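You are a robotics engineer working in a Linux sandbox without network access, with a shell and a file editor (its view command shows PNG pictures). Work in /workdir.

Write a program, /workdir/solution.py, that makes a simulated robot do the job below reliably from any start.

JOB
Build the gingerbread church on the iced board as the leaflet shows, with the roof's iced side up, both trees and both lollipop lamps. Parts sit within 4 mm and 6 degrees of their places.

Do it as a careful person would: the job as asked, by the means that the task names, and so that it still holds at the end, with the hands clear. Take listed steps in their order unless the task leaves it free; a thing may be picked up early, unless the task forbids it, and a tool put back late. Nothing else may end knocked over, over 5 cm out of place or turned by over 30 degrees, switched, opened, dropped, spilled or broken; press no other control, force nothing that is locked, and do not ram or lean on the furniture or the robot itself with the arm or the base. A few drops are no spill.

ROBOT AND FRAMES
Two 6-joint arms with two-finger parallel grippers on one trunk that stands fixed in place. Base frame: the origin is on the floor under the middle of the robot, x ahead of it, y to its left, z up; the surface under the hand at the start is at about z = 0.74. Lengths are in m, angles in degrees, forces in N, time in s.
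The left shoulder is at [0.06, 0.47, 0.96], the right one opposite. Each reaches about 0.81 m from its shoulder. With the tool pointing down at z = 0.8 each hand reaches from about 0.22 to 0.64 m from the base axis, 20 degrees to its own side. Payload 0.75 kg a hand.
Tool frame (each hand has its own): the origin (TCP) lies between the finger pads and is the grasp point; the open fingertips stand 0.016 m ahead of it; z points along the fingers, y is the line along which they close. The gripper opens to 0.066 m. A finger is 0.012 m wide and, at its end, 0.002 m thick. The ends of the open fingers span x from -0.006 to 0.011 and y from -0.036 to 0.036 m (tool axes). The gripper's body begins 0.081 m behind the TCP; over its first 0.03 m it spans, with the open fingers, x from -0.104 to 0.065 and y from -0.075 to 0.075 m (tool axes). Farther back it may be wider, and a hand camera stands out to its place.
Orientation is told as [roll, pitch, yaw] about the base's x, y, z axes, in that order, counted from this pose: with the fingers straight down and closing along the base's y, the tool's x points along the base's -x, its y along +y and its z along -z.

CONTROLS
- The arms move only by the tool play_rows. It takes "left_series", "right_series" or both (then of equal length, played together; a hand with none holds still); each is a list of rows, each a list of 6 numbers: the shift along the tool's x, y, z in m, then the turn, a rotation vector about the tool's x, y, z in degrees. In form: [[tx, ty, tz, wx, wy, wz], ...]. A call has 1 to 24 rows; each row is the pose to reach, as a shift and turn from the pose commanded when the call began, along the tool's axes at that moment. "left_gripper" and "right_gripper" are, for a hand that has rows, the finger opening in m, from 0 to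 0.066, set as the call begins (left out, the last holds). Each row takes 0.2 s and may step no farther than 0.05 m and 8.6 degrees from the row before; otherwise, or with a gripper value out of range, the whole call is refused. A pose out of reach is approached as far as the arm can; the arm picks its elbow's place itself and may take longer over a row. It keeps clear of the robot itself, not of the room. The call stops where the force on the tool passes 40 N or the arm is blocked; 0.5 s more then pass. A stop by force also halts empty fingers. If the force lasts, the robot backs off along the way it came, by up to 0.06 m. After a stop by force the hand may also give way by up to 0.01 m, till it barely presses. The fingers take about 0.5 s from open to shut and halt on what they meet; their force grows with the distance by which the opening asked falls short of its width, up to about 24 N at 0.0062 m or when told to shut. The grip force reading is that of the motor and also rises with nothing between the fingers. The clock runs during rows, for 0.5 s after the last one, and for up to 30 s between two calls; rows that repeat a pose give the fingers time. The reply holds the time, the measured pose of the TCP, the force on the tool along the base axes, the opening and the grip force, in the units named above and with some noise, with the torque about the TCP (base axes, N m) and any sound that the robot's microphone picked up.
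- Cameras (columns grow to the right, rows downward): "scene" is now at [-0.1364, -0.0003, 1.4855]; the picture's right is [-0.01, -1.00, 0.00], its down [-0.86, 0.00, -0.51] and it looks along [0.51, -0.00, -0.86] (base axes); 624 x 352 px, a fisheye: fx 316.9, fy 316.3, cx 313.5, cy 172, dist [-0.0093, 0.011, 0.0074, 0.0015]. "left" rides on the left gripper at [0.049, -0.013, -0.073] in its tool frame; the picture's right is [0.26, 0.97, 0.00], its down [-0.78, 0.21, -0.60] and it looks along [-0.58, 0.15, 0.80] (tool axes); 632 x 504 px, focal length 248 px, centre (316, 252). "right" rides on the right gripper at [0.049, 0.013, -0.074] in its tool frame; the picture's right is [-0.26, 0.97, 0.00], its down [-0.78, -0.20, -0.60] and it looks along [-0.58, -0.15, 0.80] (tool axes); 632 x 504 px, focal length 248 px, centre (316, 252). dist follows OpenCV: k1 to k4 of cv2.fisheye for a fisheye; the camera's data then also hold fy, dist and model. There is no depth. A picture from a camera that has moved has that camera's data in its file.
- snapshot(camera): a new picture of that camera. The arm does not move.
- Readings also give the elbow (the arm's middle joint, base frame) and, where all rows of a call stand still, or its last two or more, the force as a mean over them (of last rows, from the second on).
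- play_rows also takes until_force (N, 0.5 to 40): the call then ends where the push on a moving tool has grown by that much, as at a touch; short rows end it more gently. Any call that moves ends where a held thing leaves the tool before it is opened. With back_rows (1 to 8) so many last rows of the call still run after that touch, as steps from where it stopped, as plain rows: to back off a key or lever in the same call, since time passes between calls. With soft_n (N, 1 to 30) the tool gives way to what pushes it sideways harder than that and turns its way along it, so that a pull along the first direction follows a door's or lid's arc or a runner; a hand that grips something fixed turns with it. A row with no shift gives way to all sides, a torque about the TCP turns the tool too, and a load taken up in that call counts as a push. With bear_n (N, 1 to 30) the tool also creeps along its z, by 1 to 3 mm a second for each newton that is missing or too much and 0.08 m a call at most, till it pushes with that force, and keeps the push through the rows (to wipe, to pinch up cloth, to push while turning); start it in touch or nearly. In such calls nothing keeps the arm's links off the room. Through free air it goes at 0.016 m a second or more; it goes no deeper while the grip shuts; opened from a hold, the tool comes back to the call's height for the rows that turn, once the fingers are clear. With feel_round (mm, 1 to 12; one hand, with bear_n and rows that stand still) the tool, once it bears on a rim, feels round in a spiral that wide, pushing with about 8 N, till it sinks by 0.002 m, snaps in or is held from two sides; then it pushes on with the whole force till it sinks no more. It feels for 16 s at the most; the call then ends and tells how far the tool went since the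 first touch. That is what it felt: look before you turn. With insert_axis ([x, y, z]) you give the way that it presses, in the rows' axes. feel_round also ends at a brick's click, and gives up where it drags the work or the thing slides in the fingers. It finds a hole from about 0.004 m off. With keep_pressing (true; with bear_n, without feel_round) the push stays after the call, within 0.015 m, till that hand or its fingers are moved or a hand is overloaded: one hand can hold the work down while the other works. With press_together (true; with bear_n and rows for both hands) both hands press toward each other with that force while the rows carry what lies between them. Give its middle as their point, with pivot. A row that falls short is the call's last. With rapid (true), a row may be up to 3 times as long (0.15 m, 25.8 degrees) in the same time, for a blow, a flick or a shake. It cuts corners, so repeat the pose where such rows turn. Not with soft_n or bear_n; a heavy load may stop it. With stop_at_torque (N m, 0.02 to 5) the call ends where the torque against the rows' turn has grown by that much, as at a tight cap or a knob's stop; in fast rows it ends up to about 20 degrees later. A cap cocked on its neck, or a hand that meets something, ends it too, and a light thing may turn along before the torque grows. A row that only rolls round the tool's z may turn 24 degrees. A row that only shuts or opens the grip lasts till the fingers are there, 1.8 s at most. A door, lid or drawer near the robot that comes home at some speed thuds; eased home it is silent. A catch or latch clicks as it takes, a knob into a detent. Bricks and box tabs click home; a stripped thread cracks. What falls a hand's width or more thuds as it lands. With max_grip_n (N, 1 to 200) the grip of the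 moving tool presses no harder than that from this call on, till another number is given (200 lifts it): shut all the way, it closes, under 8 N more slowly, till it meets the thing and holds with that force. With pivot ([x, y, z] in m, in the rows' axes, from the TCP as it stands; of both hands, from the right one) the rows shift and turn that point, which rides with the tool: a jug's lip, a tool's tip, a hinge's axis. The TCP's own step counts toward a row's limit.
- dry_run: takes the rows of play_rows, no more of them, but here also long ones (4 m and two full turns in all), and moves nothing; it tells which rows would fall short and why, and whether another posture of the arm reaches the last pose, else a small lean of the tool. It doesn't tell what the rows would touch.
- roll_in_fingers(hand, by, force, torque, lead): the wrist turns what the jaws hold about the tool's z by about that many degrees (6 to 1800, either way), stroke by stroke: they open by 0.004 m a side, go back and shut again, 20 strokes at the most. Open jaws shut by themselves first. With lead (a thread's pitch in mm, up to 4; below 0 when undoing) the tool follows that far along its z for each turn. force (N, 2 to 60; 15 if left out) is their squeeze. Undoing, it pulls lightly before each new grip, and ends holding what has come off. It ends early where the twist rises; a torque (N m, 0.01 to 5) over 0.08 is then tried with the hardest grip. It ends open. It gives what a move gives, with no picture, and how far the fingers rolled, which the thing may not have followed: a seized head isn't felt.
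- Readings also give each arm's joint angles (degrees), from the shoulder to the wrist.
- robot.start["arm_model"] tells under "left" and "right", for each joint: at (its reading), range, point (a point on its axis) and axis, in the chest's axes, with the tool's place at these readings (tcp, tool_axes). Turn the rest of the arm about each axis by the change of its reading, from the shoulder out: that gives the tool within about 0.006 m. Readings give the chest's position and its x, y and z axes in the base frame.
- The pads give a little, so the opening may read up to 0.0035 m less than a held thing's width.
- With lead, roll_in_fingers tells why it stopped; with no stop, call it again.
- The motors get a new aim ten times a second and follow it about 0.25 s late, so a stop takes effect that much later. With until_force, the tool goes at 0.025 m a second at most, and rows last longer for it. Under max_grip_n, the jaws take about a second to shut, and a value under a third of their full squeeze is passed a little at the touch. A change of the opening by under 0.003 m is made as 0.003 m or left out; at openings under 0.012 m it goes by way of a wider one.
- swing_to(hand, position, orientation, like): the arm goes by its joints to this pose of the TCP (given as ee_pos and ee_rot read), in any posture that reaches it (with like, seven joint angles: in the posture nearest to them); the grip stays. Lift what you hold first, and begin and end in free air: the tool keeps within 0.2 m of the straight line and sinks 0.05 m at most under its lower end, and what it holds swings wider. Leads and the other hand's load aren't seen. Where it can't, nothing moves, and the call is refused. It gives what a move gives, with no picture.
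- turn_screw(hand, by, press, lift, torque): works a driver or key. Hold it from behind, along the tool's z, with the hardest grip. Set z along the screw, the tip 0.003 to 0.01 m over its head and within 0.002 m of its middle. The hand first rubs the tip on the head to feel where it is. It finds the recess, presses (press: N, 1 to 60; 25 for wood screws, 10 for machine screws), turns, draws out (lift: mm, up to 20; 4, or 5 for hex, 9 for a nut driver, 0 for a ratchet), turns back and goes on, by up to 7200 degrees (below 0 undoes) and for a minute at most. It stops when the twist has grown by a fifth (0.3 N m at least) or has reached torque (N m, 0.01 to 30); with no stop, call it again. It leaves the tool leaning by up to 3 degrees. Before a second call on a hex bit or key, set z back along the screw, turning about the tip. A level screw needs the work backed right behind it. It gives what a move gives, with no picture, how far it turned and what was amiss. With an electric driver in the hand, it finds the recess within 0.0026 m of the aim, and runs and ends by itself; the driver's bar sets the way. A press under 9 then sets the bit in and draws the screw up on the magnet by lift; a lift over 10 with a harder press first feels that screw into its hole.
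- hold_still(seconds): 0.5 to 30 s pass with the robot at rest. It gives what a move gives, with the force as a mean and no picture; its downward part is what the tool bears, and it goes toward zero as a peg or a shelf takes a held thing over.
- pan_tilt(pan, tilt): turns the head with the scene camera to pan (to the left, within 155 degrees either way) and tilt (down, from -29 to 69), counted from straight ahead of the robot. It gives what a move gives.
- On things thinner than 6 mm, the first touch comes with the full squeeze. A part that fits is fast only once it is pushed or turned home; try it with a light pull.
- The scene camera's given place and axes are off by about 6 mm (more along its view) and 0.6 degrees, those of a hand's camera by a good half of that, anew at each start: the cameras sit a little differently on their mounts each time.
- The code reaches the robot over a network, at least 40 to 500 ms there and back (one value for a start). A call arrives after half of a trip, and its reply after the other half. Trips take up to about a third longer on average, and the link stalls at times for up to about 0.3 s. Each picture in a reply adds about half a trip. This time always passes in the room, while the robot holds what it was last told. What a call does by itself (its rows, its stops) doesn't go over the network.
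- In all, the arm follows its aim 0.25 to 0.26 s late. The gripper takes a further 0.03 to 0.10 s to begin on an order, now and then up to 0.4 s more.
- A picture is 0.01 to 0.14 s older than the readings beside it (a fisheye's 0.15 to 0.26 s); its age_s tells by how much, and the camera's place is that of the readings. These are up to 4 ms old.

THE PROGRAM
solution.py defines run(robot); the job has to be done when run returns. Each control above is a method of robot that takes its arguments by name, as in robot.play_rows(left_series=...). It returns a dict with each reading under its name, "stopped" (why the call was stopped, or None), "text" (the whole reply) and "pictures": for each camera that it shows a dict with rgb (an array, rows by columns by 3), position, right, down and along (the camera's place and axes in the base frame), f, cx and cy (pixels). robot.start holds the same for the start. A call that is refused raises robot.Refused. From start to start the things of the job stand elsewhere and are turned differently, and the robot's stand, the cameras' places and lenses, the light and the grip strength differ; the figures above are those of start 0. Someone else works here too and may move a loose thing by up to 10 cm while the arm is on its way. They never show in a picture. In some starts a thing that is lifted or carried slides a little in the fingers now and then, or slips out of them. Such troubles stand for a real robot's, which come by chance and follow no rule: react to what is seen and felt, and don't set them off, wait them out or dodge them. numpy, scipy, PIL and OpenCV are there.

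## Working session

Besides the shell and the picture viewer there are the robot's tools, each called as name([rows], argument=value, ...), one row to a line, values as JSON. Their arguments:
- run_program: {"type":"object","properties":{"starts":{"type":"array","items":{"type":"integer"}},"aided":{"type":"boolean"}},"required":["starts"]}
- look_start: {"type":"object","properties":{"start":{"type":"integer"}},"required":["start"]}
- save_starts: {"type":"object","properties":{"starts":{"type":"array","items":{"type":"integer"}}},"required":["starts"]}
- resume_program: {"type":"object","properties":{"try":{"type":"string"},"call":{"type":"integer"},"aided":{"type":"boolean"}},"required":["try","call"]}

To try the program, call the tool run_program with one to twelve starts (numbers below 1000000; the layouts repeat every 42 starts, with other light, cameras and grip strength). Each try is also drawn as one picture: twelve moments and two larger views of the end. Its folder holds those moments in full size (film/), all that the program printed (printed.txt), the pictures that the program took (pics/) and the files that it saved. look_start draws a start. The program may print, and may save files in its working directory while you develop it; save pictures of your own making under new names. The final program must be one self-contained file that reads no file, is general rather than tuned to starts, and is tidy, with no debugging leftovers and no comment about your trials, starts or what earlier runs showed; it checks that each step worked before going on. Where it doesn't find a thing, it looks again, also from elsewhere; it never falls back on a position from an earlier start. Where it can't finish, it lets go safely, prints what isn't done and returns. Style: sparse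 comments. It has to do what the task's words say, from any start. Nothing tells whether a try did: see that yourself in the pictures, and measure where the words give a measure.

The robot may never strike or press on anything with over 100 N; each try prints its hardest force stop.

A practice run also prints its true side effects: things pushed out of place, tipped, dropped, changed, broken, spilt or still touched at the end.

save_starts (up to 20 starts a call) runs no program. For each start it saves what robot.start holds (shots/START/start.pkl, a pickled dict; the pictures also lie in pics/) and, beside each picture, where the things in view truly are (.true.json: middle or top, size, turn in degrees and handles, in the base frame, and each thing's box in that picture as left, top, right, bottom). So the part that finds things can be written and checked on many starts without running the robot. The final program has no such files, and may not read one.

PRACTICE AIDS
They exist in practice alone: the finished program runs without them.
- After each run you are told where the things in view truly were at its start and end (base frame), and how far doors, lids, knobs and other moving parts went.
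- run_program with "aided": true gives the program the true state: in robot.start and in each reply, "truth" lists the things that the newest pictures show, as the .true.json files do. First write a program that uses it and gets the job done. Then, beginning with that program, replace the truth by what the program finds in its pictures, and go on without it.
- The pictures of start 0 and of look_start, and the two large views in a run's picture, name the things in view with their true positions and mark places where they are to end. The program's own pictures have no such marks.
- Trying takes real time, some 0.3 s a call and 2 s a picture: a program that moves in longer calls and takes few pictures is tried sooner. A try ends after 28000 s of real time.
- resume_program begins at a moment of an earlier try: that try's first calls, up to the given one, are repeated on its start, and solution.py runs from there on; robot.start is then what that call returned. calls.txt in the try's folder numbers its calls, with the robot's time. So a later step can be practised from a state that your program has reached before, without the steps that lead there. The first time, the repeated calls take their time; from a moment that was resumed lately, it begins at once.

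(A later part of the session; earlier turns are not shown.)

```bash
cd /workdir && cat src/j_work.py
```

```text
# ---------------------------------------------------------------- the work

DOUBTFUL, ASKEW = 2, 0.7


def squeeze(kind, width):
    """In N. A lamp's head and the spire dent, and plates crack when they are pressed edge to edge."""
    return {'lollipop': 3 if width > 6 else 10, 'spire': 5}.get(kind, 8 if width > 25 else 18)


class Builder(Planner):
    """Finds the parts, carries each to its place and checks it there."""

    def __init__(self, robot):
        super().__init__(robot)
        self.goals, self.confirmed = leaflet(), None

    def find_from_above(self, body):
        for hand in self.hands:
            self.park(hand)
        for pan, tilt in ((0, 52), (0, 42), (25, 55), (-25, 55)):
            self.robot.pan_tilt(pan=pan, tilt=tilt)
            if self.find_big(self.picture('scene', self.head), body):
                return
        raise Failed('the %s was not found' % body.kind)

    def overview(self, hand, spot, bodies, error, distance=260):
        """A picture from high up, searched for the parts that are missing."""
        picture = self.watch(hand, spot, bodies, error, (distance - 20, distance + 20), elevations=(45, 88), room=28)
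        for part in self.parts if picture else ():
            if not part.known:
                self.hunt(part, picture, hand.camera)

    def survey(self):
        for hand in self.hands:
            self.anchor(hand, self.home(hand))
        for body in (*self.trays, self.board):
            self.find_from_above(body)
        self.leaflet_anchor = self.trays[0].pose
        for hand, tray, e in zip(self.hands, self.trays, (1, -1)):
            calibration = np.eye(len(self.world.P))[np.r_[hand.joints.slot, hand.camera.slot]]
            calibration *= np.repeat([300, 100, 1 / MM], [6, 3, 3])[:, None]
            stops = [(tray, (-50, e * 100, 30), 290), (tray, (-190, e * 30, 20), 260), (tray, (-190, e * 170, 20), 260)]
            for body, spot, distance in stops + [(self.board, (0, 0, 0), 260)] * 3:
                bodies = [b for b in self.things if body in (b, b.parent)]
                self.overview(hand, apply(body.pose, np.array(spot) * MM), bodies, calibration, distance)
            self.park(hand)
        self.surveyed = True

    def free_hand_near(self, spot):
        return min((hand for hand in self.hands if not hand.held), key=lambda hand: norm(SHOULDER[hand.side] - spot))

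    def pose_error(self, body, against):
        error = self.error_rows(body, [against], moved(EYE, body.middle), [20, 20, 20])
        return error * (np.r_[norm(np.cross(body.pose[:3, 2], np.eye(3))), 1, 1, 1][:, None] if body.kind in BARRELS else 1)

    def confirm(self, body, views=3, tolerance=1.3):
        """Looks from a few sides; returns whether the body is where it is thought to be."""
        hand, fits, placed = self.free_hand_near(body.middle), [], body.parent is self.board
        self.park(self.other(hand))
        for _ in range(views):
            error = self.pose_error(body, self.board if placed else hand.camera)
            if self.watch(hand, body.middle, [body] + [self.board] * placed, error, suspects=[body]) and body.seen > 20:
                fits.append(body.fit)
                if body.fit > World.GOOD and self.uncertainty(error) < tolerance:
                    break
        body.strikes, self.confirmed = 0, body
        if placed:
            return not fits or max(fits) > World.FAIR + 0.05
        return len(fits) > 0 and np.mean(fits[-2:]) > World.GOOD - 0.05

    def lose(self, part):
        self.world.attach(part, None, part.pose, spread(0, 0))
        part.known = False
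        for goal in self.goals:
            goal.part = None if goal.part is part else goal.part

    def search(self, part):
        """Looks over the table, first where the part was last."""
        last = np.r_[part.middle[:2], TABLE]
        spots = [np.array([x, y, TABLE]) for x in (0.3, 0.45, 0.6) for y in np.arange(-0.5, 0.7, 0.16)]
        for spot in ([last, last] if last[0] > 0.1 else []) + sorted(spots, key=lambda spot: norm(spot - last)):
            hand = self.free_hand_near(spot)
            self.park(self.other(hand))
            self.overview(hand, spot, [self.board], np.zeros((1, len(self.world.P))), 240)
            if part.known and self.confirm(part):
                return
            part.known = False
        raise Failed('the %s was not found' % part.kind)

    def draw_board_near(self):
        """Slides the board toward the robot by a lamp socket, so that both arms reach all of it."""
        board, T = self.board, self.board.pose
        front = apply(T, board.shape.corners)[:, 0].min()
        way = min(T[0, 3] - 0.35, front - (self.leaflet_anchor[0, 3] - 0.28)) / MM
        others = Obstacles(self.world.placed([b for b in self.things if board in (b, b.parent)]))
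        way = next((d - 5 for d in np.arange(5, way, 5) if others.clearance(board.shape.skin, shift(-d) @ T) < 6), way)
        if way < 25:
            return
        G = np.array([shift(u, FRONT_V, 7) @ spin @ turn('y', tilt) @ DOWN @ shift(-3, 0, -12)
                      for u in LAMP_U for spin in SPINS for tilt in (-30, -15, 0, 15, 30)])
        stage = Stage(self.hands, T[None], norm(G[:, :3, 3]) / (40 * MM) + 8 * G[:, 2, 2], G, [34] * len(G), [34] * len(G), 0,
                      self.obstacles())
        best = stage.settle(np.array([reach_cost(hand, np.array([T @ G, shift(-way) @ T @ G])) for hand in self.hands]))
        if best:
            hand = self.hands[best[0]]
            self.park(self.other(hand))
            self.close_on(hand, board, G[best[1]], 18)
            before = hand.tool.pose
            self.line(hand, shift(-way) @ before, 8)
            after = moved(board.pose, (hand.tool.pose - before)[:3, 3] * [1, 1, 0])
            self.world.attach(board, None, after, level(5, 2, 0.3, 0.5), moved(EYE, hand.tool.pose[:3, 3]))
            self.let_go(hand, 40)
            self.look(hand, [board])
            board.strikes = DOUBTFUL if board.fit < World.GOOD else 0
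            self.park(hand)

    def close_on(self, hand, body, G, width):
        before, around = body.pose @ G @ shift(z=-BACK_OFF), self.obstacles([body], [self.other(hand)])
        narrow = max((opened(body.kind, width, room) for room in (ROOM_TO_GRASP, 12, ROOM_TO_LET_GO)),
                     key=lambda w: w / 10 + around.clearance(gripper_skin(w), body.pose @ G, 4))
        obstacles = self.obstacles(arms=[self.other(hand)])
        free = [w for w in (Hand.WIDE, 45) if obstacles.clearance(hand.skin(hand.solve(before)[0], w)) > 10]
        self.go(hand, before, max(free + [narrow]))
        expected = body.middle
        self.look(hand, [body] * (self.other(hand).held is not body))
        unlike, self.confirmed = body.seen > 25 and body.fit < World.FAIR and body is not self.confirmed, None
        if unlike or norm(body.middle - expected) > 6 * MM:
            body.strikes = DOUBTFUL
            raise Failed('the %s is not where it was' % body.kind)
        self.grip(hand, narrow)
        for _ in range(3):
            self.line(hand, body.pose @ G @ shift(z=-22))
            self.line(hand, body.pose @ G, 6)
            if apart(hand.tool.pose, body.pose @ G)[0] < 3:
                break
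        self.grip(hand, 0, 6, max_grip_n=squeeze(body.kind, width))
        if not max(width - 6, 0.5) < hand.opening < width + 2:
            self.let_go(hand, narrow)
            self.world.loosen(body, spread(3, 4) if body in self.parts else level(3, 4))
            body.strikes = DOUBTFUL
            raise Failed('the fingers missed the ' + body.kind)

    def take(self, hand, part, G, width):
        self.close_on(hand, part, G, width)
        slid = expm(logm(inv(part.pose @ G) @ hand.tool.pose) * [0, 1, 0, 1, 0, 1])
        self.world.attach(part, hand.tool, hand.tool.pose @ inv(G @ slid), spread((1, 2, 1), (1, 0.3, 1)), hand.tool.pose)
        hand.held, hand.width = part, width

    def let_go(self, hand, opening):
        if hand.held and hand.held.kind == 'lollipop':
            self.grip(hand, hand.opening + 3.2, 5)  # It stays upright best if it lands between close fingers.
        else:
            self.follow(hand, [hand.q])
        self.grip(hand, opening, 3)
        hand.held = None
        self.line(hand, hand.tool.pose @ shift(z=-BACK_OFF), 7)

    def measure_held(self, hand, against, focus, tolerance, keep_clear=()):
        """Looks at the held part with the other hand until its pose is known well enough."""
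        part, watcher = hand.held, self.other(hand)
        self.world.loosen(part, spread((0.5, 3, 0.5), (1.5, 0.1, 1.5)), hand.tool.pose)
        spin = 0 if part.kind in BARRELS else part.shape.radius / MM / 2
        error = self.error_rows(part, against, moved(part.pose, focus - part.pose[:3, 3]), [20, 20, spin])
        bodies = [part] + [b for b in against if b.shape]
        for _ in range(3):
            seen = self.watch(watcher, focus, bodies, error, suspects=bodies, extra=keep_clear)
            fits = {b: b.fit for b in bodies if b.seen > 25 and seen}
            if min(fits.values(), default=0) > World.FAIR and self.uncertainty(error) < tolerance:
                return
        if min(fits.values(), default=1) < World.FAIR:
            raise Failed('things do not look as expected around the held ' + part.kind)

    def measure_over(self, goal, hand, T):
        """Measures the held part against what it is to stand on, leaving the way to the tool pose T free."""
        self.look(hand, [self.board])
        way = gripper(T, Hand.WIDE) + gripper(T @ shift(z=-BACK_OFF), Hand.WIDE) + gripper(shift(z=goal.hover) @ T, Hand.WIDE)
        self.measure_held(hand, [g.part for g in goal.supports] or [self.board], hand.held.pose[:3, 3] - [0, 0, 10 * MM], 0.9, way)

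    def carry(self, part, goal):
        """Brings the part above its place. Returns the hand and the pose, relative to the target, to let go at."""
        hand = next((hand for hand in self.hands if hand.held is part), None)
        if not hand:
            (hand, G, width, _), *_ = self.plan(part, goal)[0]
            self.park(self.other(hand))
            self.take(hand, part, G, width)
            self.line(hand, shift(z=40) @ hand.tool.pose, 7)
        for _ in range(6):
            self.park(self.other(hand))
            holds, release = self.plan(part, goal)
            planned, other = inv(part.local), self.other(hand)
            if len(holds) > 1:
                _, G, width, at = holds[1]
                self.go(hand, at @ planned)
                self.measure_held(hand, [other.camera], part.middle, 1.5)
            else:
                T = goal.target(self.board) @ release @ planned
                self.go(hand, shift(z=goal.hover) @ T)
                self.measure_over(goal, hand, T)
            mm, degrees = apart(planned, inv(part.local))
            if mm > 4 or degrees > 7:
                continue
            if len(holds) == 1:
                return hand, release
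            self.take(other, part, G, width)
            self.let_go(hand, opened(part.kind, hand.width, ROOM_TO_GRASP))
            hand = other
        raise Failed('the %s never came to lie well in a hand' % part.kind)

    def seat(self, goal, hand, release, exactly=False):
        """Lowers the part through each tight passage, measuring anew wherever it catches, and lets go."""
        part = hand.held

        def place(lift):
            return shift(z=lift) @ (self.board.pose @ goal.at if exactly else goal.target(self.board, lift)) @ release

        def move(lift, pace):
            self.line(hand, place(lift) @ inv(part.local), pace)

        def height():
            return (hand.tool.pose - place(0) @ inv(part.local))[2, 3] / MM

        def measure():
            self.world.loosen(self.board, level(0.1, 0.4))
            for support in goal.supports:
                self.world.loosen(support.part, spread(0.4, 0.3))
            self.measure_over(goal, hand, place(0) @ inv(part.local))

        def landed():
            if height() < 3 and (height() > 0.8 or squeeze(part.kind, hand.width) < 6):
                measure()
                return (apply(part.pose, part.shape.corners) - apply(place(0), part.shape.corners))[:, 2].max() < 2.2 * MM
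            return height() < 3

        try:
            for start, end in [(start, end) for start, end in goal.gates if not end or height() > end]:
                if exactly:
                    move(3, 3)
                    measure()
                elif height() > start + 3:
                    move(start, 6)
                for attempt in range(8):
                    move(end - 2 - attempt / 4, 4)
                    if height() < end + 2 if end else landed():
                        break
                    move(start, 6)
                    measure()
                else:
                    raise Failed('the %s does not go in' % part.kind)
            for _ in range(4 * (part.kind == 'lollipop')):
                if apart(part.pose, place(-2))[0] > 1.1:
                    move(2, 3)
                    move(-2, 2)
        except Failed:
            self.line(hand, shift(z=max(goal.hover - height(), 0)) @ hand.tool.pose, 5)
            raise
        self.leave(goal, hand)

    def leave(self, goal, hand):
        """Lets go of the part in its place and looks at what it and its supports do."""
        part, world, supports = hand.held, self.world, [g.part for g in goal.supports]
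        world.attach(part, self.board, goal.target(self.board), spread(goal.play, 1.2))
        goal.part = part
        self.let_go(hand, opened(part.kind, hand.width, ROOM_TO_LET_GO))
        world.loosen(self.board, level(0.1, 0.3))
        for support in supports:
            world.loosen(support, spread((1.5, 0.4, 0.4), 0.4))
        fits = []
        for looker in (self.other(hand), hand):
            self.look(looker, [part, *supports])
            fits += [part.fit] if part.seen > 25 else []
        if min(fits, default=0) < World.GOOD - 0.05 or goal.miss() > ASKEW:
            part.strikes = DOUBTFUL

    def straighten(self, goal):
        """Takes hold of a part that stands a little off, and sets it right."""
        part, (G, widths, costs) = goal.part, grasps(goal.kind)
        goal.nudges -= 1
        costs = costs + 0.5 * self.rng.random(len(costs))
        openings = [opened(goal.kind, w, ROOM_TO_LET_GO) for w in widths]
        stage = Stage(self.hands, part.pose @ symmetries(goal.kind), costs, G, widths, openings, 15, self.obstacles([part]))
        if best := stage.settle(0):
            hand = self.hands[best[0]]
            self.park(self.other(hand))
            self.take(hand, part, inv(part.pose) @ stage.chosen[best] @ G[best[1]], widths[best[1]])
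            if any(goal in g.supports and g.part for g in self.goals):
                with contextlib.suppress(Failed):
                    self.line(hand, shift(z=-1.5) @ self.board.pose @ goal.at @ inv(part.local), 3)
                self.leave(goal, hand)
            else:
                self.seat(goal, hand, goal.releases[0][0], exactly=True)

    def inspect(self):
        """Looks the finished church over once more, the parts that topple easily first."""
        for goal in self.goals:
            self.world.loosen(goal.part, spread(goal.play if goal.kind == 'lollipop' else 0.7, 0.5))
        for goal in self.goals[::-1]:
            if self.uncertainty(self.pose_error(goal.part, self.board)) > 1.2 and not self.confirm(goal.part, 2, 1):
                goal.part.strikes = DOUBTFUL

    def tidy_up(self):
        """Parks the arms and has another look at all that is in doubt."""
        for hand in self.hands:
            if hand.held and hand.opening < max(hand.width - 7, 0.5):
                self.lose(hand.held)
                hand.held = None
        for hand in sorted(self.hands, key=lambda hand: bool(hand.held)):
            self.park(hand)
        for body in self.things:
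            if body.known and body.strikes >= DOUBTFUL and body not in [hand.held for hand in self.hands] and not self.confirm(body):
                if body in self.parts:
                    self.lose(body)
                else:
                    self.find_from_above(body)
                    self.confirm(body)
        for goal in self.goals:
            if goal.part and (goal.part.parent is not self.board or goal.miss() > 3):
                goal.part = None

    def install(self, goal):
        spare = [p for p in self.parts if p.kind == goal.kind and p not in [g.part for g in self.goals]]
        held = [hand.held for hand in self.hands]
        spare.sort(key=lambda p: (p not in held, not p.known, norm(p.middle - self.board.middle)))
        part = spare[0 if spare[0] in held else goal.setbacks // 2 % len(spare)]
        if not part.known:
            goal.setbacks += 2
            self.search(part)
            goal.setbacks -= 2
        elif not part.parent and not self.confirm(part):
            self.lose(part)
            raise Failed('the %s is not where it was' % part.kind)
        self.seat(goal, *self.carry(part, goal))

    def build(self):
        self.survey()
        for _ in range(3):
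            with contextlib.suppress(Failed):
                self.tidy_up()
                self.draw_board_near()
        inspected, goal = False, self.goals[0]
        while goal.setbacks < 7:
            try:
                self.tidy_up()
                busy = any(hand.held for hand in self.hands)
                askew = [g for g in self.goals if g.part and g.miss() > ASKEW and g.nudges and not busy]
                empty = [g for g in self.goals if not g.part]
                if askew or empty:
                    inspected, goal = False, (askew + empty)[0]
                    (self.straighten if askew else self.install)(goal)
                elif inspected:
                    return
                else:
                    self.inspect()
                    inspected = True
            except Failed as problem:
                goal.setbacks += 1
                print('Trying again:', problem)
        raise Failed('the %s could not be put in its place' % goal.kind)

    def set_down(self, hand):
        """Lays what the hand holds on a free spot."""
        obstacles, options = self.obstacles([hand.held], [self.other(hand)]), []
        skin = np.r_[gripper_skin(Hand.WIDE), placed_skin(hand.held.shape.skin, hand.held.local)]
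        for x, y, yaw, tilt, roll in self.rng.uniform((250, -550, 0, 0, 0), (600, 550, 360, 80, 360), (1500, 5)):
            T = shift(x, y) @ turn('z', yaw) @ turn('y', tilt) @ DOWN @ turn('z', roll)
            T[2, 3] = TABLE + 11 * MM - (apply(T, skin[:, :3])[:, 2] - skin[:, 3]).min()
            if np.isfinite(reach_cost(hand, np.array([T, shift(z=50) @ T, T @ shift(z=-BACK_OFF)]))):
                options.append(T)
        for T in sorted(options, key=lambda T: apply(T @ hand.held.local, hand.held.shape.middle)[2]):
            if obstacles.clearance(hand.skin(hand.solve(T)[0], Hand.WIDE)) > 2 and self.travel(hand, hand.solve(shift(z=50) @ T)[0]):
                self.line(hand, T, 5)
                break
        self.lose(hand.held)
        self.let_go(hand, min(hand.width + ROOM_TO_GRASP, Hand.WIDE))

    def finish(self):
        """Frees and parks the hands, and tells what is not done."""
        for hand in self.hands:
            with contextlib.suppress(Failed):
                if hand.held:
                    self.set_down(hand)
            with contextlib.suppress(Failed):
                self.park(hand)
        for goal in self.goals:
            if not goal.part or goal.miss() > 1:
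                print('Not done: %s %s.' % (goal.kind, 'sits askew' if goal.part else 'is not in its place'))


def run(robot):
    builder = Builder(robot)
    try:
        builder.build()
    except Failed as problem:
        print('Giving up:', problem)
    builder.finish()
```

```bash
cd /workdir && cat src/h_sight.py
```

```text
# ---------------------------------------------------------------- finding things

RACKS = {
    'left tray': [(kind, shift(x, y)) for kind, x, ys in (('nave wall', 0, (0, 66)), ('gable', 0, (134, 200)),
                                                          ('roof panel', -170, (134, 200))) for y in ys]
                 + [('candy cane', shift(-170, 66, 13) @ turn('y', 90))],
    'right tray': [(tier + kind, shift(x, -y)) for kind, x in ((' tower wall', 0), (' tree half', -115))
                   for tier, y in zip(('lower', 'lower', 'upper', 'upper'), RACK_PITCH)]
                  + [('cross', shift(-230, -185, 12) @ turn('z', 90))],
}
LOOSE = ('cap', 'spire', 'lollipop', 'lollipop')
RESTS = {'cap': [EYE, turn('x', 180)], 'spire': [EYE, turn('y', 99)], 'lollipop': [turn('y', 83), EYE],
         'candy cane': [turn('y', 90)]}
PLATE_RESTS = [turn('x', 90), turn('x', -90), EYE]
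TELLTALE = {'spire': WAFFLE, 'lollipop': YELLOW, 'cross': YELLOW, 'candy cane': RED, 'lower tree half': GREEN,
            'upper tree half': GREEN}


def template(items):
    return (np.concatenate([apply(T, SHAPES[kind].core[:24]) for kind, T in items]),
            np.concatenate([SHAPES[kind].core_hue[:24] for kind, _ in items]))


def board_template():
    icing = np.stack(np.meshgrid(np.linspace(-124, 124, 13), np.linspace(-92, 92, 10), [0]), -1).reshape(-1, 3) * MM
    beads = SHAPES['board'].balls[1::2, :3]
    icing = icing[norm(icing[:, None] - beads).min(1) > 13 * MM]
    return np.r_[icing, beads], np.r_[np.full(len(icing), BLUE), np.full(len(beads), WHITE)]


class Sight(Routes):
    """Takes pictures, picks viewpoints and searches for things."""

    def __init__(self, robot):
        super().__init__(robot)
        world = self.world
        self.neck = Body(world, 'neck', None, EYE, spread(0, 0))
        self.head = Body(world, 'camera', self.neck, EYE, spread(0.6, (5, 5, 9)))
        self.board, *self.trays = (Body(world, kind, None, EYE, spread(0, 0)) for kind in ('board', *RACKS))
        self.parts = [Body(world, kind, tray, T, spread((0.5, 0.2, 5 if kind == 'cross' else 0.4), (0.7, 0.3, 0.3)))
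                      for tray in self.trays for kind, T in RACKS[tray.kind]]
        self.parts += [Body(world, kind, None, EYE, spread(0, 0)) for kind in LOOSE]
        self.things = [self.board, *self.trays, *self.parts]
        for b in self.things:
            b.known = False
        self.gains = {}
        self.lens = {side: Picture(robot.start['pictures'][side], np.ones(3)) for side in SIDES}

    def picture(self, name, camera):
        data = self.robot.snapshot(camera=name)['pictures'][name]
        if name == 'scene':
            self.neck.local = read_camera(data)
        else:
            hand = self.hands[SIDES.index(name)]
            hand.read(read_camera(data) @ inv(hand.mount))
        if name not in self.gains:
            self.gains[name] = Picture(data, np.ones(3)).balance(camera.pose)
        return Picture(data, self.gains[name])

    def look(self, hand, suspects=()):
        """Takes a picture and fits what is near; the suspects may have slid or been pushed."""
        picture, eye = self.picture(hand.side, hand.camera), hand.camera.pose[:3, 3]
        saved = self.world.save()
        self.world.absorb(picture, hand.camera, [b for b in self.things if b in suspects or norm(b.middle - eye) < 380 * MM])
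        if not self.surveyed and self.world.agreement() < World.GOOD - 0.05:
            self.world.load(saved)
            return None
        for body in suspects:
            if body.seen > 25 and body.fit < World.GOOD:
                if body.parent in [h.tool for h in self.hands]:
                    self.world.refit(picture, hand.camera, body, spread((1.5, 7, 1.5), (4, 0.5, 4)), body.parent.pose)
                else:
                    sigma = spread(3, 4) if body in self.parts else level(3, 8)
                    self.world.refit(picture, hand.camera, body, sigma, moved(EYE, body.middle))
        for body in self.things:
            if body.seen > 40:
                body.strikes = 0 if body.fit > World.GOOD else body.strikes + (body.fit < World.FAIR)
        return picture

    def find_big(self, picture, body):
        """Searches the head camera's picture for the board or a tray with what stands in its racks."""
        standing = [(b.kind, b.local) for b in self.parts if b.parent is body]
        if body is self.board:
            points = [np.concatenate(column) for column in zip(board_template(), *[template([item]) for item in standing])]
            T, spans = shift(450, 50, 750), (250, 400, 180)
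        else:
            points, T, spans = template(standing), shift(500, 300 if body is self.trays[0] else -100, 748), (220, 330, 36)
        for steps, blur in (((12, 12, 9), 3), ((4, 4, 3), 1.5), ((1.5, 1.5, 1), 1)):
            score, T = picture.sweep(self.head.pose, *points, T, spans, steps, blur)
            spans = 1.5 * np.array(steps)
        if body is self.board:
            score, T = max((picture.sweep(self.head.pose, *points, T @ turn('z', a), (8, 8, 3), (2, 2, 1), 1) for a in (0, 180)),
                           key=lambda found: found[0])
        if score < 0.25:
            return False
        self.world.attach(body, None, T, level(2.5, 14))
        for b in self.parts:
            b.known |= b.parent is body
        return True

    def hunt(self, body, picture, camera):
        """Tries resting poses at each unexplained patch of the body's colour. Returns whether one fitted."""
        world, shape, eye = self.world, body.shape, camera.pose
        hue, body.known = TELLTALE.get(body.kind, BROWN), False
        count, labels, stats, _ = cv2.connectedComponentsWithStats((picture.hue_map(hue, 1) > 0.6).astype(np.uint8))
        scenery, guesses = world.scenery(eye), []
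        for k in 1 + np.argsort(-stats[1:, 4])[:30]:
            if stats[k, 4] < 12:
                break
            rays = picture.rays(eye, self.rng.permutation(np.argwhere(labels == k)[:, ::-1])[:300])
            rays = rays[np.isin(scenery.hue[scenery.cast(rays)[1]], (ANY, WOOD, BLUE, WHITE))]
            if len(rays) < max(10, min(stats[k, 4], 300) / 4) or rays[:, 2].mean() > -0.2:
                continue
            for rest in RESTS.get(body.kind, PLATE_RESTS):
                anchor = apply(rest, shape.core[shape.core_hue == hue].mean(0))
                height = TABLE + 5 * MM + anchor[2] - apply(rest, shape.corners)[:, 2].min()
                spot = eye[:3, 3] + rays.mean(0) * (height - eye[2, 3]) / rays[:, 2].mean()
                if 0.15 < spot[0] < 0.75 and abs(spot[1]) < 0.85:
                    points, step = apply(rest, shape.core) - anchor, 1 + shape.radius / MM / 20
                    score, T = picture.sweep(eye, points, shape.core_hue, moved(EYE, spot), (4 * step, 4 * step, 180), (step, step, 4), 1)
                    guesses.append((score, T @ moved(rest, -anchor)))
        saved, best = world.save(), (0, None, 0)
        others = [b for b in self.parts if b.known]
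        for score, T in sorted(guesses, key=lambda guess: -guess[0])[:4]:
            world.attach(body, None, T, spread(5, (4, 4, 4)), moved(EYE, apply(T, shape.middle)))
            world.update(picture, camera, [body], guess=world.coarse_step(picture, camera, [body]))
            evidence, core = (body.fit - 0.55) * body.seen, apply(body.pose, shape.core)
            if score > 0.45 and body.fit > 0.62 and evidence > max(best[0], 5):
                if all(np.mean(b.shape.distance(apply(inv(b.pose), core)) < MM) < 0.1 for b in others):
                    best = evidence, world.save(), body.fit
            world.load(saved)
        if best[1]:
            body.fit = best[2]
            world.load(best[1])
        return body.known

    def viewpoints(self, hand, focus, distances, count, extra=(), elevations=(8, 70), room=15):
        """Free postures whose camera has the focus before or between the open fingers."""
        azimuth, elevation, roll, aim, distance = self.rng.uniform(*zip((0, 360), elevations, (0, 360), (4, 32), distances), (3000, 5)).T
        sight = Rotation.from_euler('ZYZ', np.c_[azimuth, 90 + elevation, roll], degrees=True)
        poses = np.tile(EYE, (len(aim), 1, 1))
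        poses[:, :3, :3] = (sight * Rotation.from_rotvec(np.outer(aim, [0, DEG, 0]))).as_matrix()
        poses[:, :3, 3] = focus - sight.apply(np.outer(distance, [0, 0, MM])) - poses[:, :3, :3] @ hand.camera.local[:3, 3]
        qs, margins = hand.solve(poses)
        obstacles = self.obstacles(arms=[self.other(hand)], extra=extra)
        free = (q for q in qs[margins > 5][:400] if obstacles.clearance(hand.skin(q, Hand.WIDE), reach=room + 1) > room)
        return list(itertools.islice(free, count))

    def best_views(self, hand, bodies, error, candidates):
        """Sorts postures by the variance that a picture of the bodies would leave in `error` (rows over the state)."""
        world, present, ranked = self.world, hand.joints.q, []
        G = np.concatenate([world.jacobian(b) for b in bodies])
        prior, cross = G @ world.P @ G.T, error @ world.P @ G.T
        for k, b in enumerate(bodies):
            A = adjoint(moved(EYE, b.middle)) * world.MODEL_ERROR
            prior[6 * k:6 * k + 6, 6 * k:6 * k + 6] += A @ A.T
        for q in candidates:
            hand.joints.q = q - hand.joints.local
            found = world.outlines(self.lens[hand.side], hand.camera, bodies, 0)
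            wobble = np.tile(adjoint(hand.camera.pose) * spread(0.15, 0.6), (len(bodies), 1))
            H = np.zeros_like(prior)
            for b, o in found.items():
                k = slice(6 * bodies.index(b), 6 * bodies.index(b) + 6)
                H[k, k] = (o.jacobian.T * o.trust * np.where(o.behind == o.hue, 0.1, 0.7)) @ o.jacobian
            gain = np.linalg.solve(np.eye(len(H)) + H @ (prior + wobble @ wobble.T), H)
            left = np.trace(error @ world.P @ error.T - cross @ gain @ cross.T)
            ranked.append(np.sqrt(max(left, 0)) * (1 + 0.05 * norm(hand.joints.q - present)))
        hand.joints.q = present
        return [candidates[k] for k in np.argsort(ranked)]

    def watch(self, hand, focus, bodies, error, distances=(140, 270), suspects=(), **limits):
        """Takes a picture from the most telling viewpoint that the arm can get to."""
        for q in self.best_views(hand, bodies, error, self.viewpoints(hand, focus, distances, 24, **limits))[:4]:
            if self.travel(hand, q, Hand.WIDE):
                return self.look(hand, suspects)
        return None

    def error_rows(self, body, others, frame, levers):
        """Rows over the state: the body's error against the others, in mm, at a frame with these levers for turns."""
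        J = self.world.jacobian(body) - np.mean([self.world.jacobian(b) for b in others], axis=0)
        return np.r_[levers, np.ones(3) / MM][:, None] * (adjoint(inv(frame)) @ J)

    def uncertainty(self, error):
        return np.sqrt(np.trace(error @ self.world.P @ error.T))
```

```bash
cd /workdir && cat src/e_world.py src/f_hand.py src/g_routes.py
```

```text
# ---------------------------------------------------------------- the estimate of where everything is

def spread(degrees, mm):
    return np.r_[np.ones(3) * degrees * DEG, np.ones(3) * mm * MM]


def level(degrees, mm, tilt=0.05, height=0.1):
    """The spread of a thing that rests on a level top."""
    return spread((tilt, tilt, degrees), (mm, mm, height))


class Body:
    """Something with a pose relative to its parent, and six places in the world's covariance."""

    def __init__(self, world, kind, parent, local, sigma, shape=None):
        self.kind, self.parent, self.local, self.shape = kind, parent, local, shape or SHAPES.get(kind)
        self.slot = slice(6 * len(world.bodies), 6 * len(world.bodies) + 6)
        self.known, self.fit, self.seen, self.strikes = True, 0.0, 0, 0
        world.bodies.append(self)
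        world.P = np.pad(world.P, (0, 6))
        world.loosen(self, sigma)

    @property
    def pose(self):
        return self.parent.pose @ self.local if self.parent else self.local

    @property
    def middle(self):
        return apply(self.pose, self.shape.middle)

    def twists(self):
        return adjoint(self.pose)

    def nudged(self, local, step):
        return local @ expm(step)


class Joints(Body):
    """The tool pose as read, corrected by an offset per joint (kept in `local`)."""

    def __init__(self, world, side):
        super().__init__(world, 'joints', None, np.zeros(6), np.repeat([0.9, 3.5], 3) * DEG)
        self.side, self.q = side, np.zeros(6)

    @property
    def pose(self):
        return forward(self.side, self.q + self.local)

    def twists(self):
        return joint_twists(self.side, self.q + self.local)

    def nudged(self, local, step):
        return local + step


class World:
    """A Kalman filter over all poses, updated by fitting the shapes' edges to pictures."""

    MODEL_ERROR, FAIR, GOOD = spread(0.08, 0.12), 0.35, 0.5

    def __init__(self):
        self.bodies, self.hands, self.P = [], [], np.zeros((0, 0))

    def loosen(self, body, sigma, frame=None):
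        """Adds a spread, given in the body's own axes or in those of the pose `frame`."""
        A = np.diag(sigma) if frame is None else adjoint(inv(body.pose) @ frame) * sigma
        self.P[body.slot, body.slot] += A @ A.T

    def save(self):
        return self.P.copy(), [(b.parent, b.local, b.known) for b in self.bodies]

    def load(self, saved):
        self.P = saved[0].copy()
        for b, state in zip(self.bodies, saved[1]):
            b.parent, b.local, b.known = state

    def attach(self, body, parent, T, sigma, frame=None):
        """Forgets what was known of the body and puts it at the pose T."""
        body.parent, body.local, body.known = parent, inv(parent.pose) @ T if parent else T, True
        self.P[body.slot], self.P[:, body.slot] = 0, 0
        self.loosen(body, sigma, frame)

    def fade(self, body, keep, sigma):
        body.local = expm(keep * logm(body.local))
        self.P[body.slot] *= keep
        self.P[:, body.slot] *= keep
        self.loosen(body, sigma * np.sqrt(1 - keep ** 2))

    def jacobian(self, body):
        J = np.zeros((6, len(self.P)))
        while body:
            J[:, body.slot], body = body.twists(), body.parent
        return J

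    def covariance(self, body, seen_from):
        """Of the body's pose relative to another body, in its own axes."""
        J = adjoint(inv(body.pose)) @ (self.jacobian(body) - self.jacobian(seen_from))
        return J @ self.P @ J.T

    def placed(self, without=()):
        return [(b.shape, b.pose) for b in self.bodies if b.shape and b.known and b not in without]

    def scenery(self, eye):
        robot = [(s, T) for hand in self.hands for s, T in hand.placed() if s is not PALM_SHAPE or apart(T, eye)[0] > 120]
        return Scenery(self.placed() + robot, eye[:3, 3])

    def outlines(self, picture, camera, bodies, span):
        eye = camera.pose
        scenery = self.scenery(eye)
        found = {b: Outline(b.shape, b.pose, picture, eye, scenery) for b in bodies}
        found = {b: o for b, o in found.items() if len(o.hue) >= 10}
        for o in found.values() if span else ():
            o.search(picture, span)
        return found

    def doubt(self, body, camera, outline):
        """How far, in pixels, the outline may lie from where it is expected."""
        J = outline.jacobian @ (self.jacobian(body) - self.jacobian(camera))
        return np.percentile(np.sqrt(np.abs(dot(J @ self.P, J))), 90)

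    def absorb(self, picture, camera, bodies):
        """Updates by the sure bodies first, then by the others, leaving out those that don't fit."""
        for b in self.bodies:
            b.fit, b.seen = 0.0, 0
        waiting = [b for b in bodies if b.known]
        while found := self.outlines(picture, camera, waiting, 0):
            sure, saved = [b for b, o in found.items() if self.doubt(b, camera, o) < 3.5], self.save()
            group, least = (sure, self.FAIR) if sure else (list(found), self.GOOD - 0.05)
            guess = None if sure else self.coarse_step(picture, camera, group)
            while group:
                self.update(picture, camera, group, guess=guess)
                if all(b.fit > least for b in group):
                    break
                self.load(saved)
                group = [b for b in group if b.fit > least]
            waiting = [b for b in found if b not in (sure or group or found)]

    def agreement(self):
        """How well the last picture fitted as a whole."""
        return sum(b.fit * b.seen for b in self.bodies) / (sum(b.seen for b in self.bodies) + 10)

    def refit(self, picture, camera, body, sigma, frame):
        """Looks farther afield for a body that doesn't fit; keeps the result only if it is clearly better."""
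        saved, before = self.save(), (body.fit, body.seen)
        for scale in (0.4, 1, 2):
            self.loosen(body, scale * sigma, frame)
            self.update(picture, camera, [body], guess=self.coarse_step(picture, camera, [body]))
            if body.fit > max(self.GOOD, before[0] + 0.12) and body.seen > 0.5 * before[1]:
                return
            self.load(saved)
        body.fit, body.seen = before

    def update(self, picture, camera, bodies, spans=(7, 3), guess=None):
        """Fits the bodies' edges; `guess` is a first step for the whole state. Returns the outlines used."""
        before = [b.local for b in self.bodies]
        step, P, found = np.zeros(len(self.P)) if guess is None else guess, self.P, {}
        for span in spans:
            self.restore(before, step)
            found = self.outlines(picture, camera, bodies, span)
            if not found:
                break
            G = np.concatenate([self.jacobian(b) - self.jacobian(camera) for b in found])
            prior, start = G @ self.P @ G.T, (G @ step).reshape(-1, 6)
            blocks = [slice(6 * k, 6 * k + 6) for k in range(len(found))]
            widths = []
            for (b, o), k in zip(found.items(), blocks):
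                A = adjoint(moved(EYE, b.middle)) * self.MODEL_ERROR
                prior[k, k] += A @ A.T
                widths.append(np.clip(1.5 * np.sqrt(dot(o.jacobian @ prior[k, k], o.jacobian)), 0.9, span / 2))
            twist = start
            for relax in (1, 1, 0.7, 0.5, 0.35, 0.2, 0) if span > 3 else (1, 0.5, 0, 0):
                H, g = np.zeros_like(prior), np.zeros(len(prior))
                for (b, o), k, width, t, t0 in zip(found.items(), blocks, widths, twist, start):
                    sigma = 0.9 + relax * (width - 0.9)
                    target, o.weight = o.match(o.jacobian @ (t - t0), sigma)
                    weighted = o.jacobian.T * (o.weight * o.trust / sigma ** 2)
                    H[k, k], g[k] = weighted @ o.jacobian, weighted @ (target + o.jacobian @ t0)
                gain = np.linalg.solve(np.eye(len(g)) + H @ prior, np.c_[g, H])
                twist = (prior @ gain[:, 0]).reshape(-1, 6)
            PG = self.P @ G.T
            step, P = PG @ gain[:, 0], self.P - PG @ gain[:, 1:] @ PG.T
        self.restore(before, step)
        self.P = (P + P.T) / 2
        for b in bodies:
            b.fit, b.seen = (found[b].quality(), len(found[b].hue)) if b in found else (0.0, 0)
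        return found

    def restore(self, locals_, step):
        for b, local in zip(self.bodies, locals_):
            b.local = b.nudged(local, step[b.slot])

    def coarse_step(self, picture, camera, bodies):
        """Draws states from the spread and homes in on those in which the outlines have their hues inside only."""
        found, rng = self.outlines(picture, camera, bodies, 0), np.random.default_rng(0)
        samples = [(b, o, k) for b, o in found.items() for k in np.nonzero(o.behind != o.hue)[0]]
        if len(samples) < 10:
            return None
        samples = [samples[k] for k in rng.choice(len(samples), 260, p=share([len(o.hue) ** -0.5 for _, o, _ in samples]))]
        X, normal, hue = (np.array([getattr(o, name)[k] for _, o, k in samples]) for name in ('X', 'normal', 'hue'))
        values, vectors = np.linalg.eigh(self.P)
        root = vectors * np.sqrt(np.maximum(values, 0))
        twists = {b: ((self.jacobian(b) - self.jacobian(camera)) @ root).T for b in found}
        moves = np.concatenate([np.cross(twists[b][:, :3], o.X[k]) + twists[b][:, 3:] for b, o, k in samples], axis=1)
        modes = np.linalg.eigh(moves @ moves.T)[1][:, -min(6 * len(found), 9):].T
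        moves, best = (modes @ moves).astype(np.float32), np.zeros((1, len(modes)))
        wide = int(np.clip(max(self.doubt(b, camera, o) for b, o in found.items()) / 5, 2.5, 6))
        for scale, blur, count in ((1.2, wide + 0.5, 700 * wide), (0.4, wide + 0.5, 400 * wide), (0.25, 2.5, 800),
                                   (0.15, 1.5, 600), (0.08, 1.5, 400), (0.05, 1, 300)):
            z = np.r_[best, best[rng.integers(len(best), size=count)] + scale * rng.standard_normal((count, len(modes)))]
            pixels, out = picture.pixels(camera.pose, X + (z @ moves).reshape(len(z), -1, 3)), (1 + 0.6 * blur) * normal
            score = picture.hue_at(pixels - out, hue, blur) - picture.hue_at(pixels + out, hue, blur)
            best = z[np.argsort(0.002 * dot(z, z) - score.mean(1))[:12]]
        return root @ (best[0] @ modes)


# ---------------------------------------------------------------- one arm

class Hand:
    """An arm with its calibration, its friction model and the pose last commanded."""

    RESIDUAL = spread(0.06, 0.35)
    WIDE = 66

    def __init__(self, world, side, reply):
        self.world, self.side = world, side
        self.joints = Joints(world, side)
        self.tool = Body(world, 'tool', self.joints, EYE, self.RESIDUAL)
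        self.mount = inv(read_tool(reply, side)) @ read_camera(reply['pictures'][side])
        self.camera = Body(world, 'camera', self.tool, self.mount, spread(0.5, (3, 3, 5)))
        self.joints.q = self.command = inverse(side, read_tool(reply, side))[0]
        self.held, self.width, self.opening, self.adrift = None, 0, self.WIDE, False
        # Per joint, how far the command leads it: a constant, dry friction, sag by weight, friction by weight.
        self.lead = np.array([[0] * 6, [0.33, 0.03, 0.22, 0.1, 0.12, 0.28], [0, 1.35, 1.15, 5.5, 3.3, 2], [0, 0.78, 0.2, 1.5, 0.5, 0]]).T * DEG
        self.lead_P = np.array([np.diag((0.15 * row + [0.05 * DEG, 0.05 * DEG, 0, 0]) ** 2) for row in self.lead])
        world.hands.append(self)

    @property
    def q(self):
        return self.joints.q + self.joints.local

    def read(self, tool):
        travel = apart(forward(self.side, self.joints.q), tool)
        self.joints.q = inverse(self.side, tool)[0]
        self.world.fade(self.tool, np.exp(-(travel[0] / 150 + travel[1] / 40)), self.RESIDUAL)

    def solve(self, T):
        return inverse(self.side, T @ inv(self.tool.local))

    def arm(self, q):
        return list(zip((UPPER_ARM_SHAPE, FOREARM_SHAPE), links(self.side, q)[1:]))

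    def placed(self):
        return self.arm(self.q) + gripper(self.tool.pose, self.opening)

    def skin(self, q, opening=None, loaded=True):
        frames = links(self.side, q)
        parts = [(UPPER_ARM_SHAPE.skin[3:], frames[1]), (FOREARM_SHAPE.skin, frames[2]),
                 (gripper_skin(round(opening or self.opening)), frames[5] @ self.tool.local)]
        if self.held and loaded:
            parts.append((self.held.shape.skin, frames[5] @ self.tool.local @ self.held.local))
        return np.concatenate([placed_skin(*p) for p in parts])

    def lead_terms(self, q, direction):
        load = weight_torques(self.side, q)
        return np.c_[np.ones(6), direction, load, direction * np.abs(load)]

    def learn(self, direction, travel):
        """Updates the friction model of the joints that have just slid to a stop."""
        self.lead_P[:, 0, 0] += (0.01 * DEG) ** 2
        for j in np.nonzero(direction * travel > 0.3 * DEG)[0]:
            h, P = self.lead_terms(self.joints.q, direction)[j], self.lead_P[j]
            gain = P @ h / (h @ P @ h + (0.2 * DEG) ** 2)
            self.lead[j] += gain * np.clip(self.command[j] - self.joints.q[j] - h @ self.lead[j], -0.4 * DEG, 0.4 * DEG)
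            P -= np.outer(gain, h @ P)


def eased(count):
    """Progress from 0 to 1 in steps of at most 1 / count, slower at both ends."""
    steps = np.r_[0.3, 0.65, np.ones(max(0, int(np.ceil(count - 2.05)))), 0.65, 0.3, 0.15] if count > 1 else np.array([0.6, 0.4])
    return np.cumsum(steps) / steps.sum()


def between(A, B, t):
    return pose(A[:3, :3] @ expm(t * logm(inv(A) @ B))[:3, :3], A[:3, 3] + t * (B[:3, 3] - A[:3, 3]))


class Motion:
    """Plays joint paths as rows and keeps the readings."""

    def __init__(self, robot):
        self.robot, self.world, self.reply = robot, World(), robot.start
        self.hands = [Hand(self.world, side, robot.start) for side in SIDES]

    def other(self, hand):
        return self.hands[hand is self.hands[0]]

    def note(self, reply):
        self.reply = reply
        for hand in self.hands:
            hand.read(read_tool(reply, hand.side))
            hand.opening = reply[hand.side + '_opening'] / MM

    def anchor(self, hand, q):
        """An absolute move, after which the commanded pose is known."""
        hand.command, hand.adrift = q + dot(hand.lead_terms(q, np.zeros(6)), hand.lead), True
        T = forward(hand.side, hand.command)
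        angles = Rotation.from_matrix((T @ DOWN)[:3, :3]).as_euler('xyz', degrees=True)
        like = np.insert(q * READING_SIGN[hand.side] / DEG, 2, 0)
        with contextlib.suppress(self.robot.Refused):
            self.note(self.robot.swing_to(hand=hand.side, position=T[:3, 3].tolist(), orientation=angles.tolist(), like=like.tolist()))
            hand.adrift = bool(self.reply['stopped'])

    def play(self, hand, commands, opening=None, **options):
        if opening is not None:
            options[hand.side + '_gripper'] = float(opening * MM)
        for k in range(0, len(commands), 24):
            chunk, origin = commands[k:k + 24], inv(forward(hand.side, hand.command))
            twists = [logm(origin @ forward(hand.side, q)) for q in chunk]
            rows = [np.r_[t[3:], t[:3] / DEG].tolist() for t in twists]
            try:
                self.note(self.robot.play_rows(**{hand.side + '_series': rows}, **options))
                trouble = self.reply['stopped'] or ('out of reach' if 'out of reach' in self.reply['text'] else None)
            except self.robot.Refused as refusal:
                trouble = str(refusal)
            if trouble:
                self.anchor(hand, hand.joints.q)
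                raise Failed('the %s arm stopped: %s' % (hand.side, trouble))
            hand.command = chunk[-1]

    def follow(self, hand, path, hold=1, **options):
        """Plays true joint angles, leading each joint by its sag and by its drag the way it is going."""
        path = np.array([hand.q, *path]) - hand.joints.local
        direction, commands, turning = np.zeros(6), [], path[0].copy()
        for k in range(1, len(path)):
            ahead = path[min(k + 1, len(path) - 1)] - path[k - 1]
            new = np.where(np.abs(ahead) > 0.02 * DEG, np.sign(ahead), direction)
            turning, direction = np.where(new != direction, path[k - 1], turning), new
            commands.append(path[k] + dot(hand.lead_terms(path[k], direction), hand.lead))
        self.play(hand, commands + commands[-1:] * hold, **options)
        hand.learn(direction, hand.joints.q - turning)

    def joint_path(self, hand, corners, pace):
        path = []
        for a, b in zip([hand.q] + corners, corners):
            poses = [forward(hand.side, a + t * (b - a)) for t in np.linspace(0, 1, 7)]
            mm, degrees = 6 * np.max([apart(A, B) for A, B in zip(poses, poses[1:])], axis=0)
            path += [a + t * (b - a) for t in eased(max(mm / pace, max(degrees, np.abs(b - a).max() / DEG) / 7))]
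        return path

    def line_path(self, hand, A, B, pace):
        mm, degrees = apart(A, B)
        path, margin = hand.solve(np.array([between(A, B, t) for t in eased(max(mm / pace, degrees / 4))]))
        if margin.min() < -5 or np.abs(np.diff([hand.q, *path], axis=0)).max() > 25 * DEG:
            raise Failed('a straight move is out of reach')
        return list(path)

    def line(self, hand, T, pace=12, **options):
        self.follow(hand, self.line_path(hand, hand.tool.pose, T, pace), **options)

    def grip(self, hand, opening, rows=2, **options):
        self.play(hand, [hand.command] * rows, opening, **options)


# ---------------------------------------------------------------- getting about

PLATFORM = Shape().box((500, 1400, 130), BLACK, shift(-45, 0, 705), step=900).done()
MAST = Shape().box((300, 400, 900), BLACK, shift(-180, 0, 800), step=900).done()
TABLE_TOP = Shape().box((1000, 1800, 60), WOOD, shift(600, 0, 680), step=900).done()
LEAFLET = Shape().box((60, 520, 340), WHITE, shift(110, -220, -8) @ turn('y', 15) @ shift(30), step=900).done()
UNSEEN = Shape().box((400, 1400, 90), WOOD, shift(400, 0, 740), step=900).done()


class Routes(Motion):
    """Moves through free air around everything that is known."""

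    def __init__(self, robot):
        super().__init__(robot)
        self.rng = np.random.default_rng(0)
        self.leaflet_anchor, self.surveyed = None, False

    def home(self, hand):
        return inverse(hand.side, shift(370, 450 if hand.side == 'left' else -450, 1070) @ DOWN)[0]

    def obstacles(self, without=(), arms=(), extra=()):
        placed = self.world.placed(without) + [(PLATFORM, EYE), (MAST, EYE), (TABLE_TOP, EYE), *extra]
        placed += [s for hand in arms for s in hand.placed()]
        if self.leaflet_anchor is not None:
            placed.append((LEAFLET, self.leaflet_anchor))
        return Obstacles(placed + ([] if self.surveyed else [(UNSEEN, EYE)]))

    def route(self, hand, goal, margin):
        """Corners of a joint-space path; it may come as close as its two ends are only near them."""
        obstacles = self.obstacles([hand.held], [self.other(hand)])
        ends = [hand.q, goal]
        end_poses = [forward(hand.side, q) for q in ends]
        end_room = [obstacles.clearance(hand.skin(q), reach=margin) for q in ends]
        if end_room[1] < 0:
            return None

        def free(q):
            T = forward(hand.side, q)
            need = min(margin, *(room - 1.5 + 0.12 * max(sum(apart(T, E)) - 15, 0) for E, room in zip(end_poses, end_room)))
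            return obstacles.clearance(hand.skin(q), reach=margin) >= need - 0.01

        @functools.cache
        def passable(i, j):
            a, b = nodes[i], nodes[j]
            count = int(np.abs(b - a) @ [0.55, 0.55, 0.4, 0.25, 0.25, 0.12] / (16 * MM)) + 2
            return all(free(a + t * (b - a)) for t in self.rng.permutation(np.arange(1, count + 1) / count))

        vias = [moved(T @ shift(z=-back), [0, 0, up * MM] + inward * MM * unit(SHOULDER[hand.side] - T[:3, 3]))
                for T in end_poses for back, up, inward in ((0, 45, 0), (45, 0, 0), (30, 110, 30), (0, 200, 70), (110, 30, 30))]
        qs, margins = inverse(hand.side, np.array(vias))
        raised = [np.r_[a[0], a[1] - up * DEG, a[2], b[3:]] for a in ends for up, b in ((10, a), (30, ends[0]), (30, ends[1]))]
        nodes = ends + list(qs[margins > 0]) + raised + [self.home(hand)]
        for _ in range(3):
            Q = np.array(nodes) * [1, 1, 1, 0.5, 0.6, 0.35]
            lengths = norm(Q[:, None] - Q) + 0.12
            while True:
                before = shortest_path(lengths, indices=0, return_predecessors=True)[1]
                chain = [1]
                while before[chain[0]] >= 0:
                    chain.insert(0, int(before[chain[0]]))
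                bad = next((edge for edge in zip(chain, chain[1:]) if not passable(*edge)), None)
                if not bad:
                    break
                lengths[bad] = lengths[bad[::-1]] = 0
            if len(chain) > 1:
                return [nodes[k] for k in chain[1:]]
            mixes = [nodes[a] + (nodes[b] - nodes[a]) * self.rng.random(6) - [0, 0.3, 0, 0, 0, 0] * self.rng.random(6)
                     for a, b in self.rng.integers(len(nodes), size=(24, 2))]
            nodes += [q for q in np.clip(mixes, LOWEST, HIGHEST) if free(q)][:8]
        return None

    def travel(self, hand, goal, opening=None):
        """Moves to true joint angles if there is a free way."""
        present, hand.opening = hand.opening, opening or hand.opening
        corners = self.route(hand, goal, 22) or self.route(hand, goal, 10)
        hand.opening = present
        if corners:
            self.follow(hand, self.joint_path(hand, corners, 30 if hand.held else 42), opening=opening)
            if hand.adrift or apart(forward(hand.side, goal), forward(hand.side, hand.q))[0] > 8:
                self.anchor(hand, goal - hand.joints.local)
        return bool(corners)

    def go(self, hand, T, opening=None):
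        goal, margin = hand.solve(T)
        if margin < -3 or not self.travel(hand, goal, opening):
            raise Failed('no free way for the %s arm' % hand.side)

    def park(self, hand):
        if np.abs(hand.q - self.home(hand)).max() > 4 * DEG:
            self.go(hand, forward(hand.side, self.home(hand)))
```

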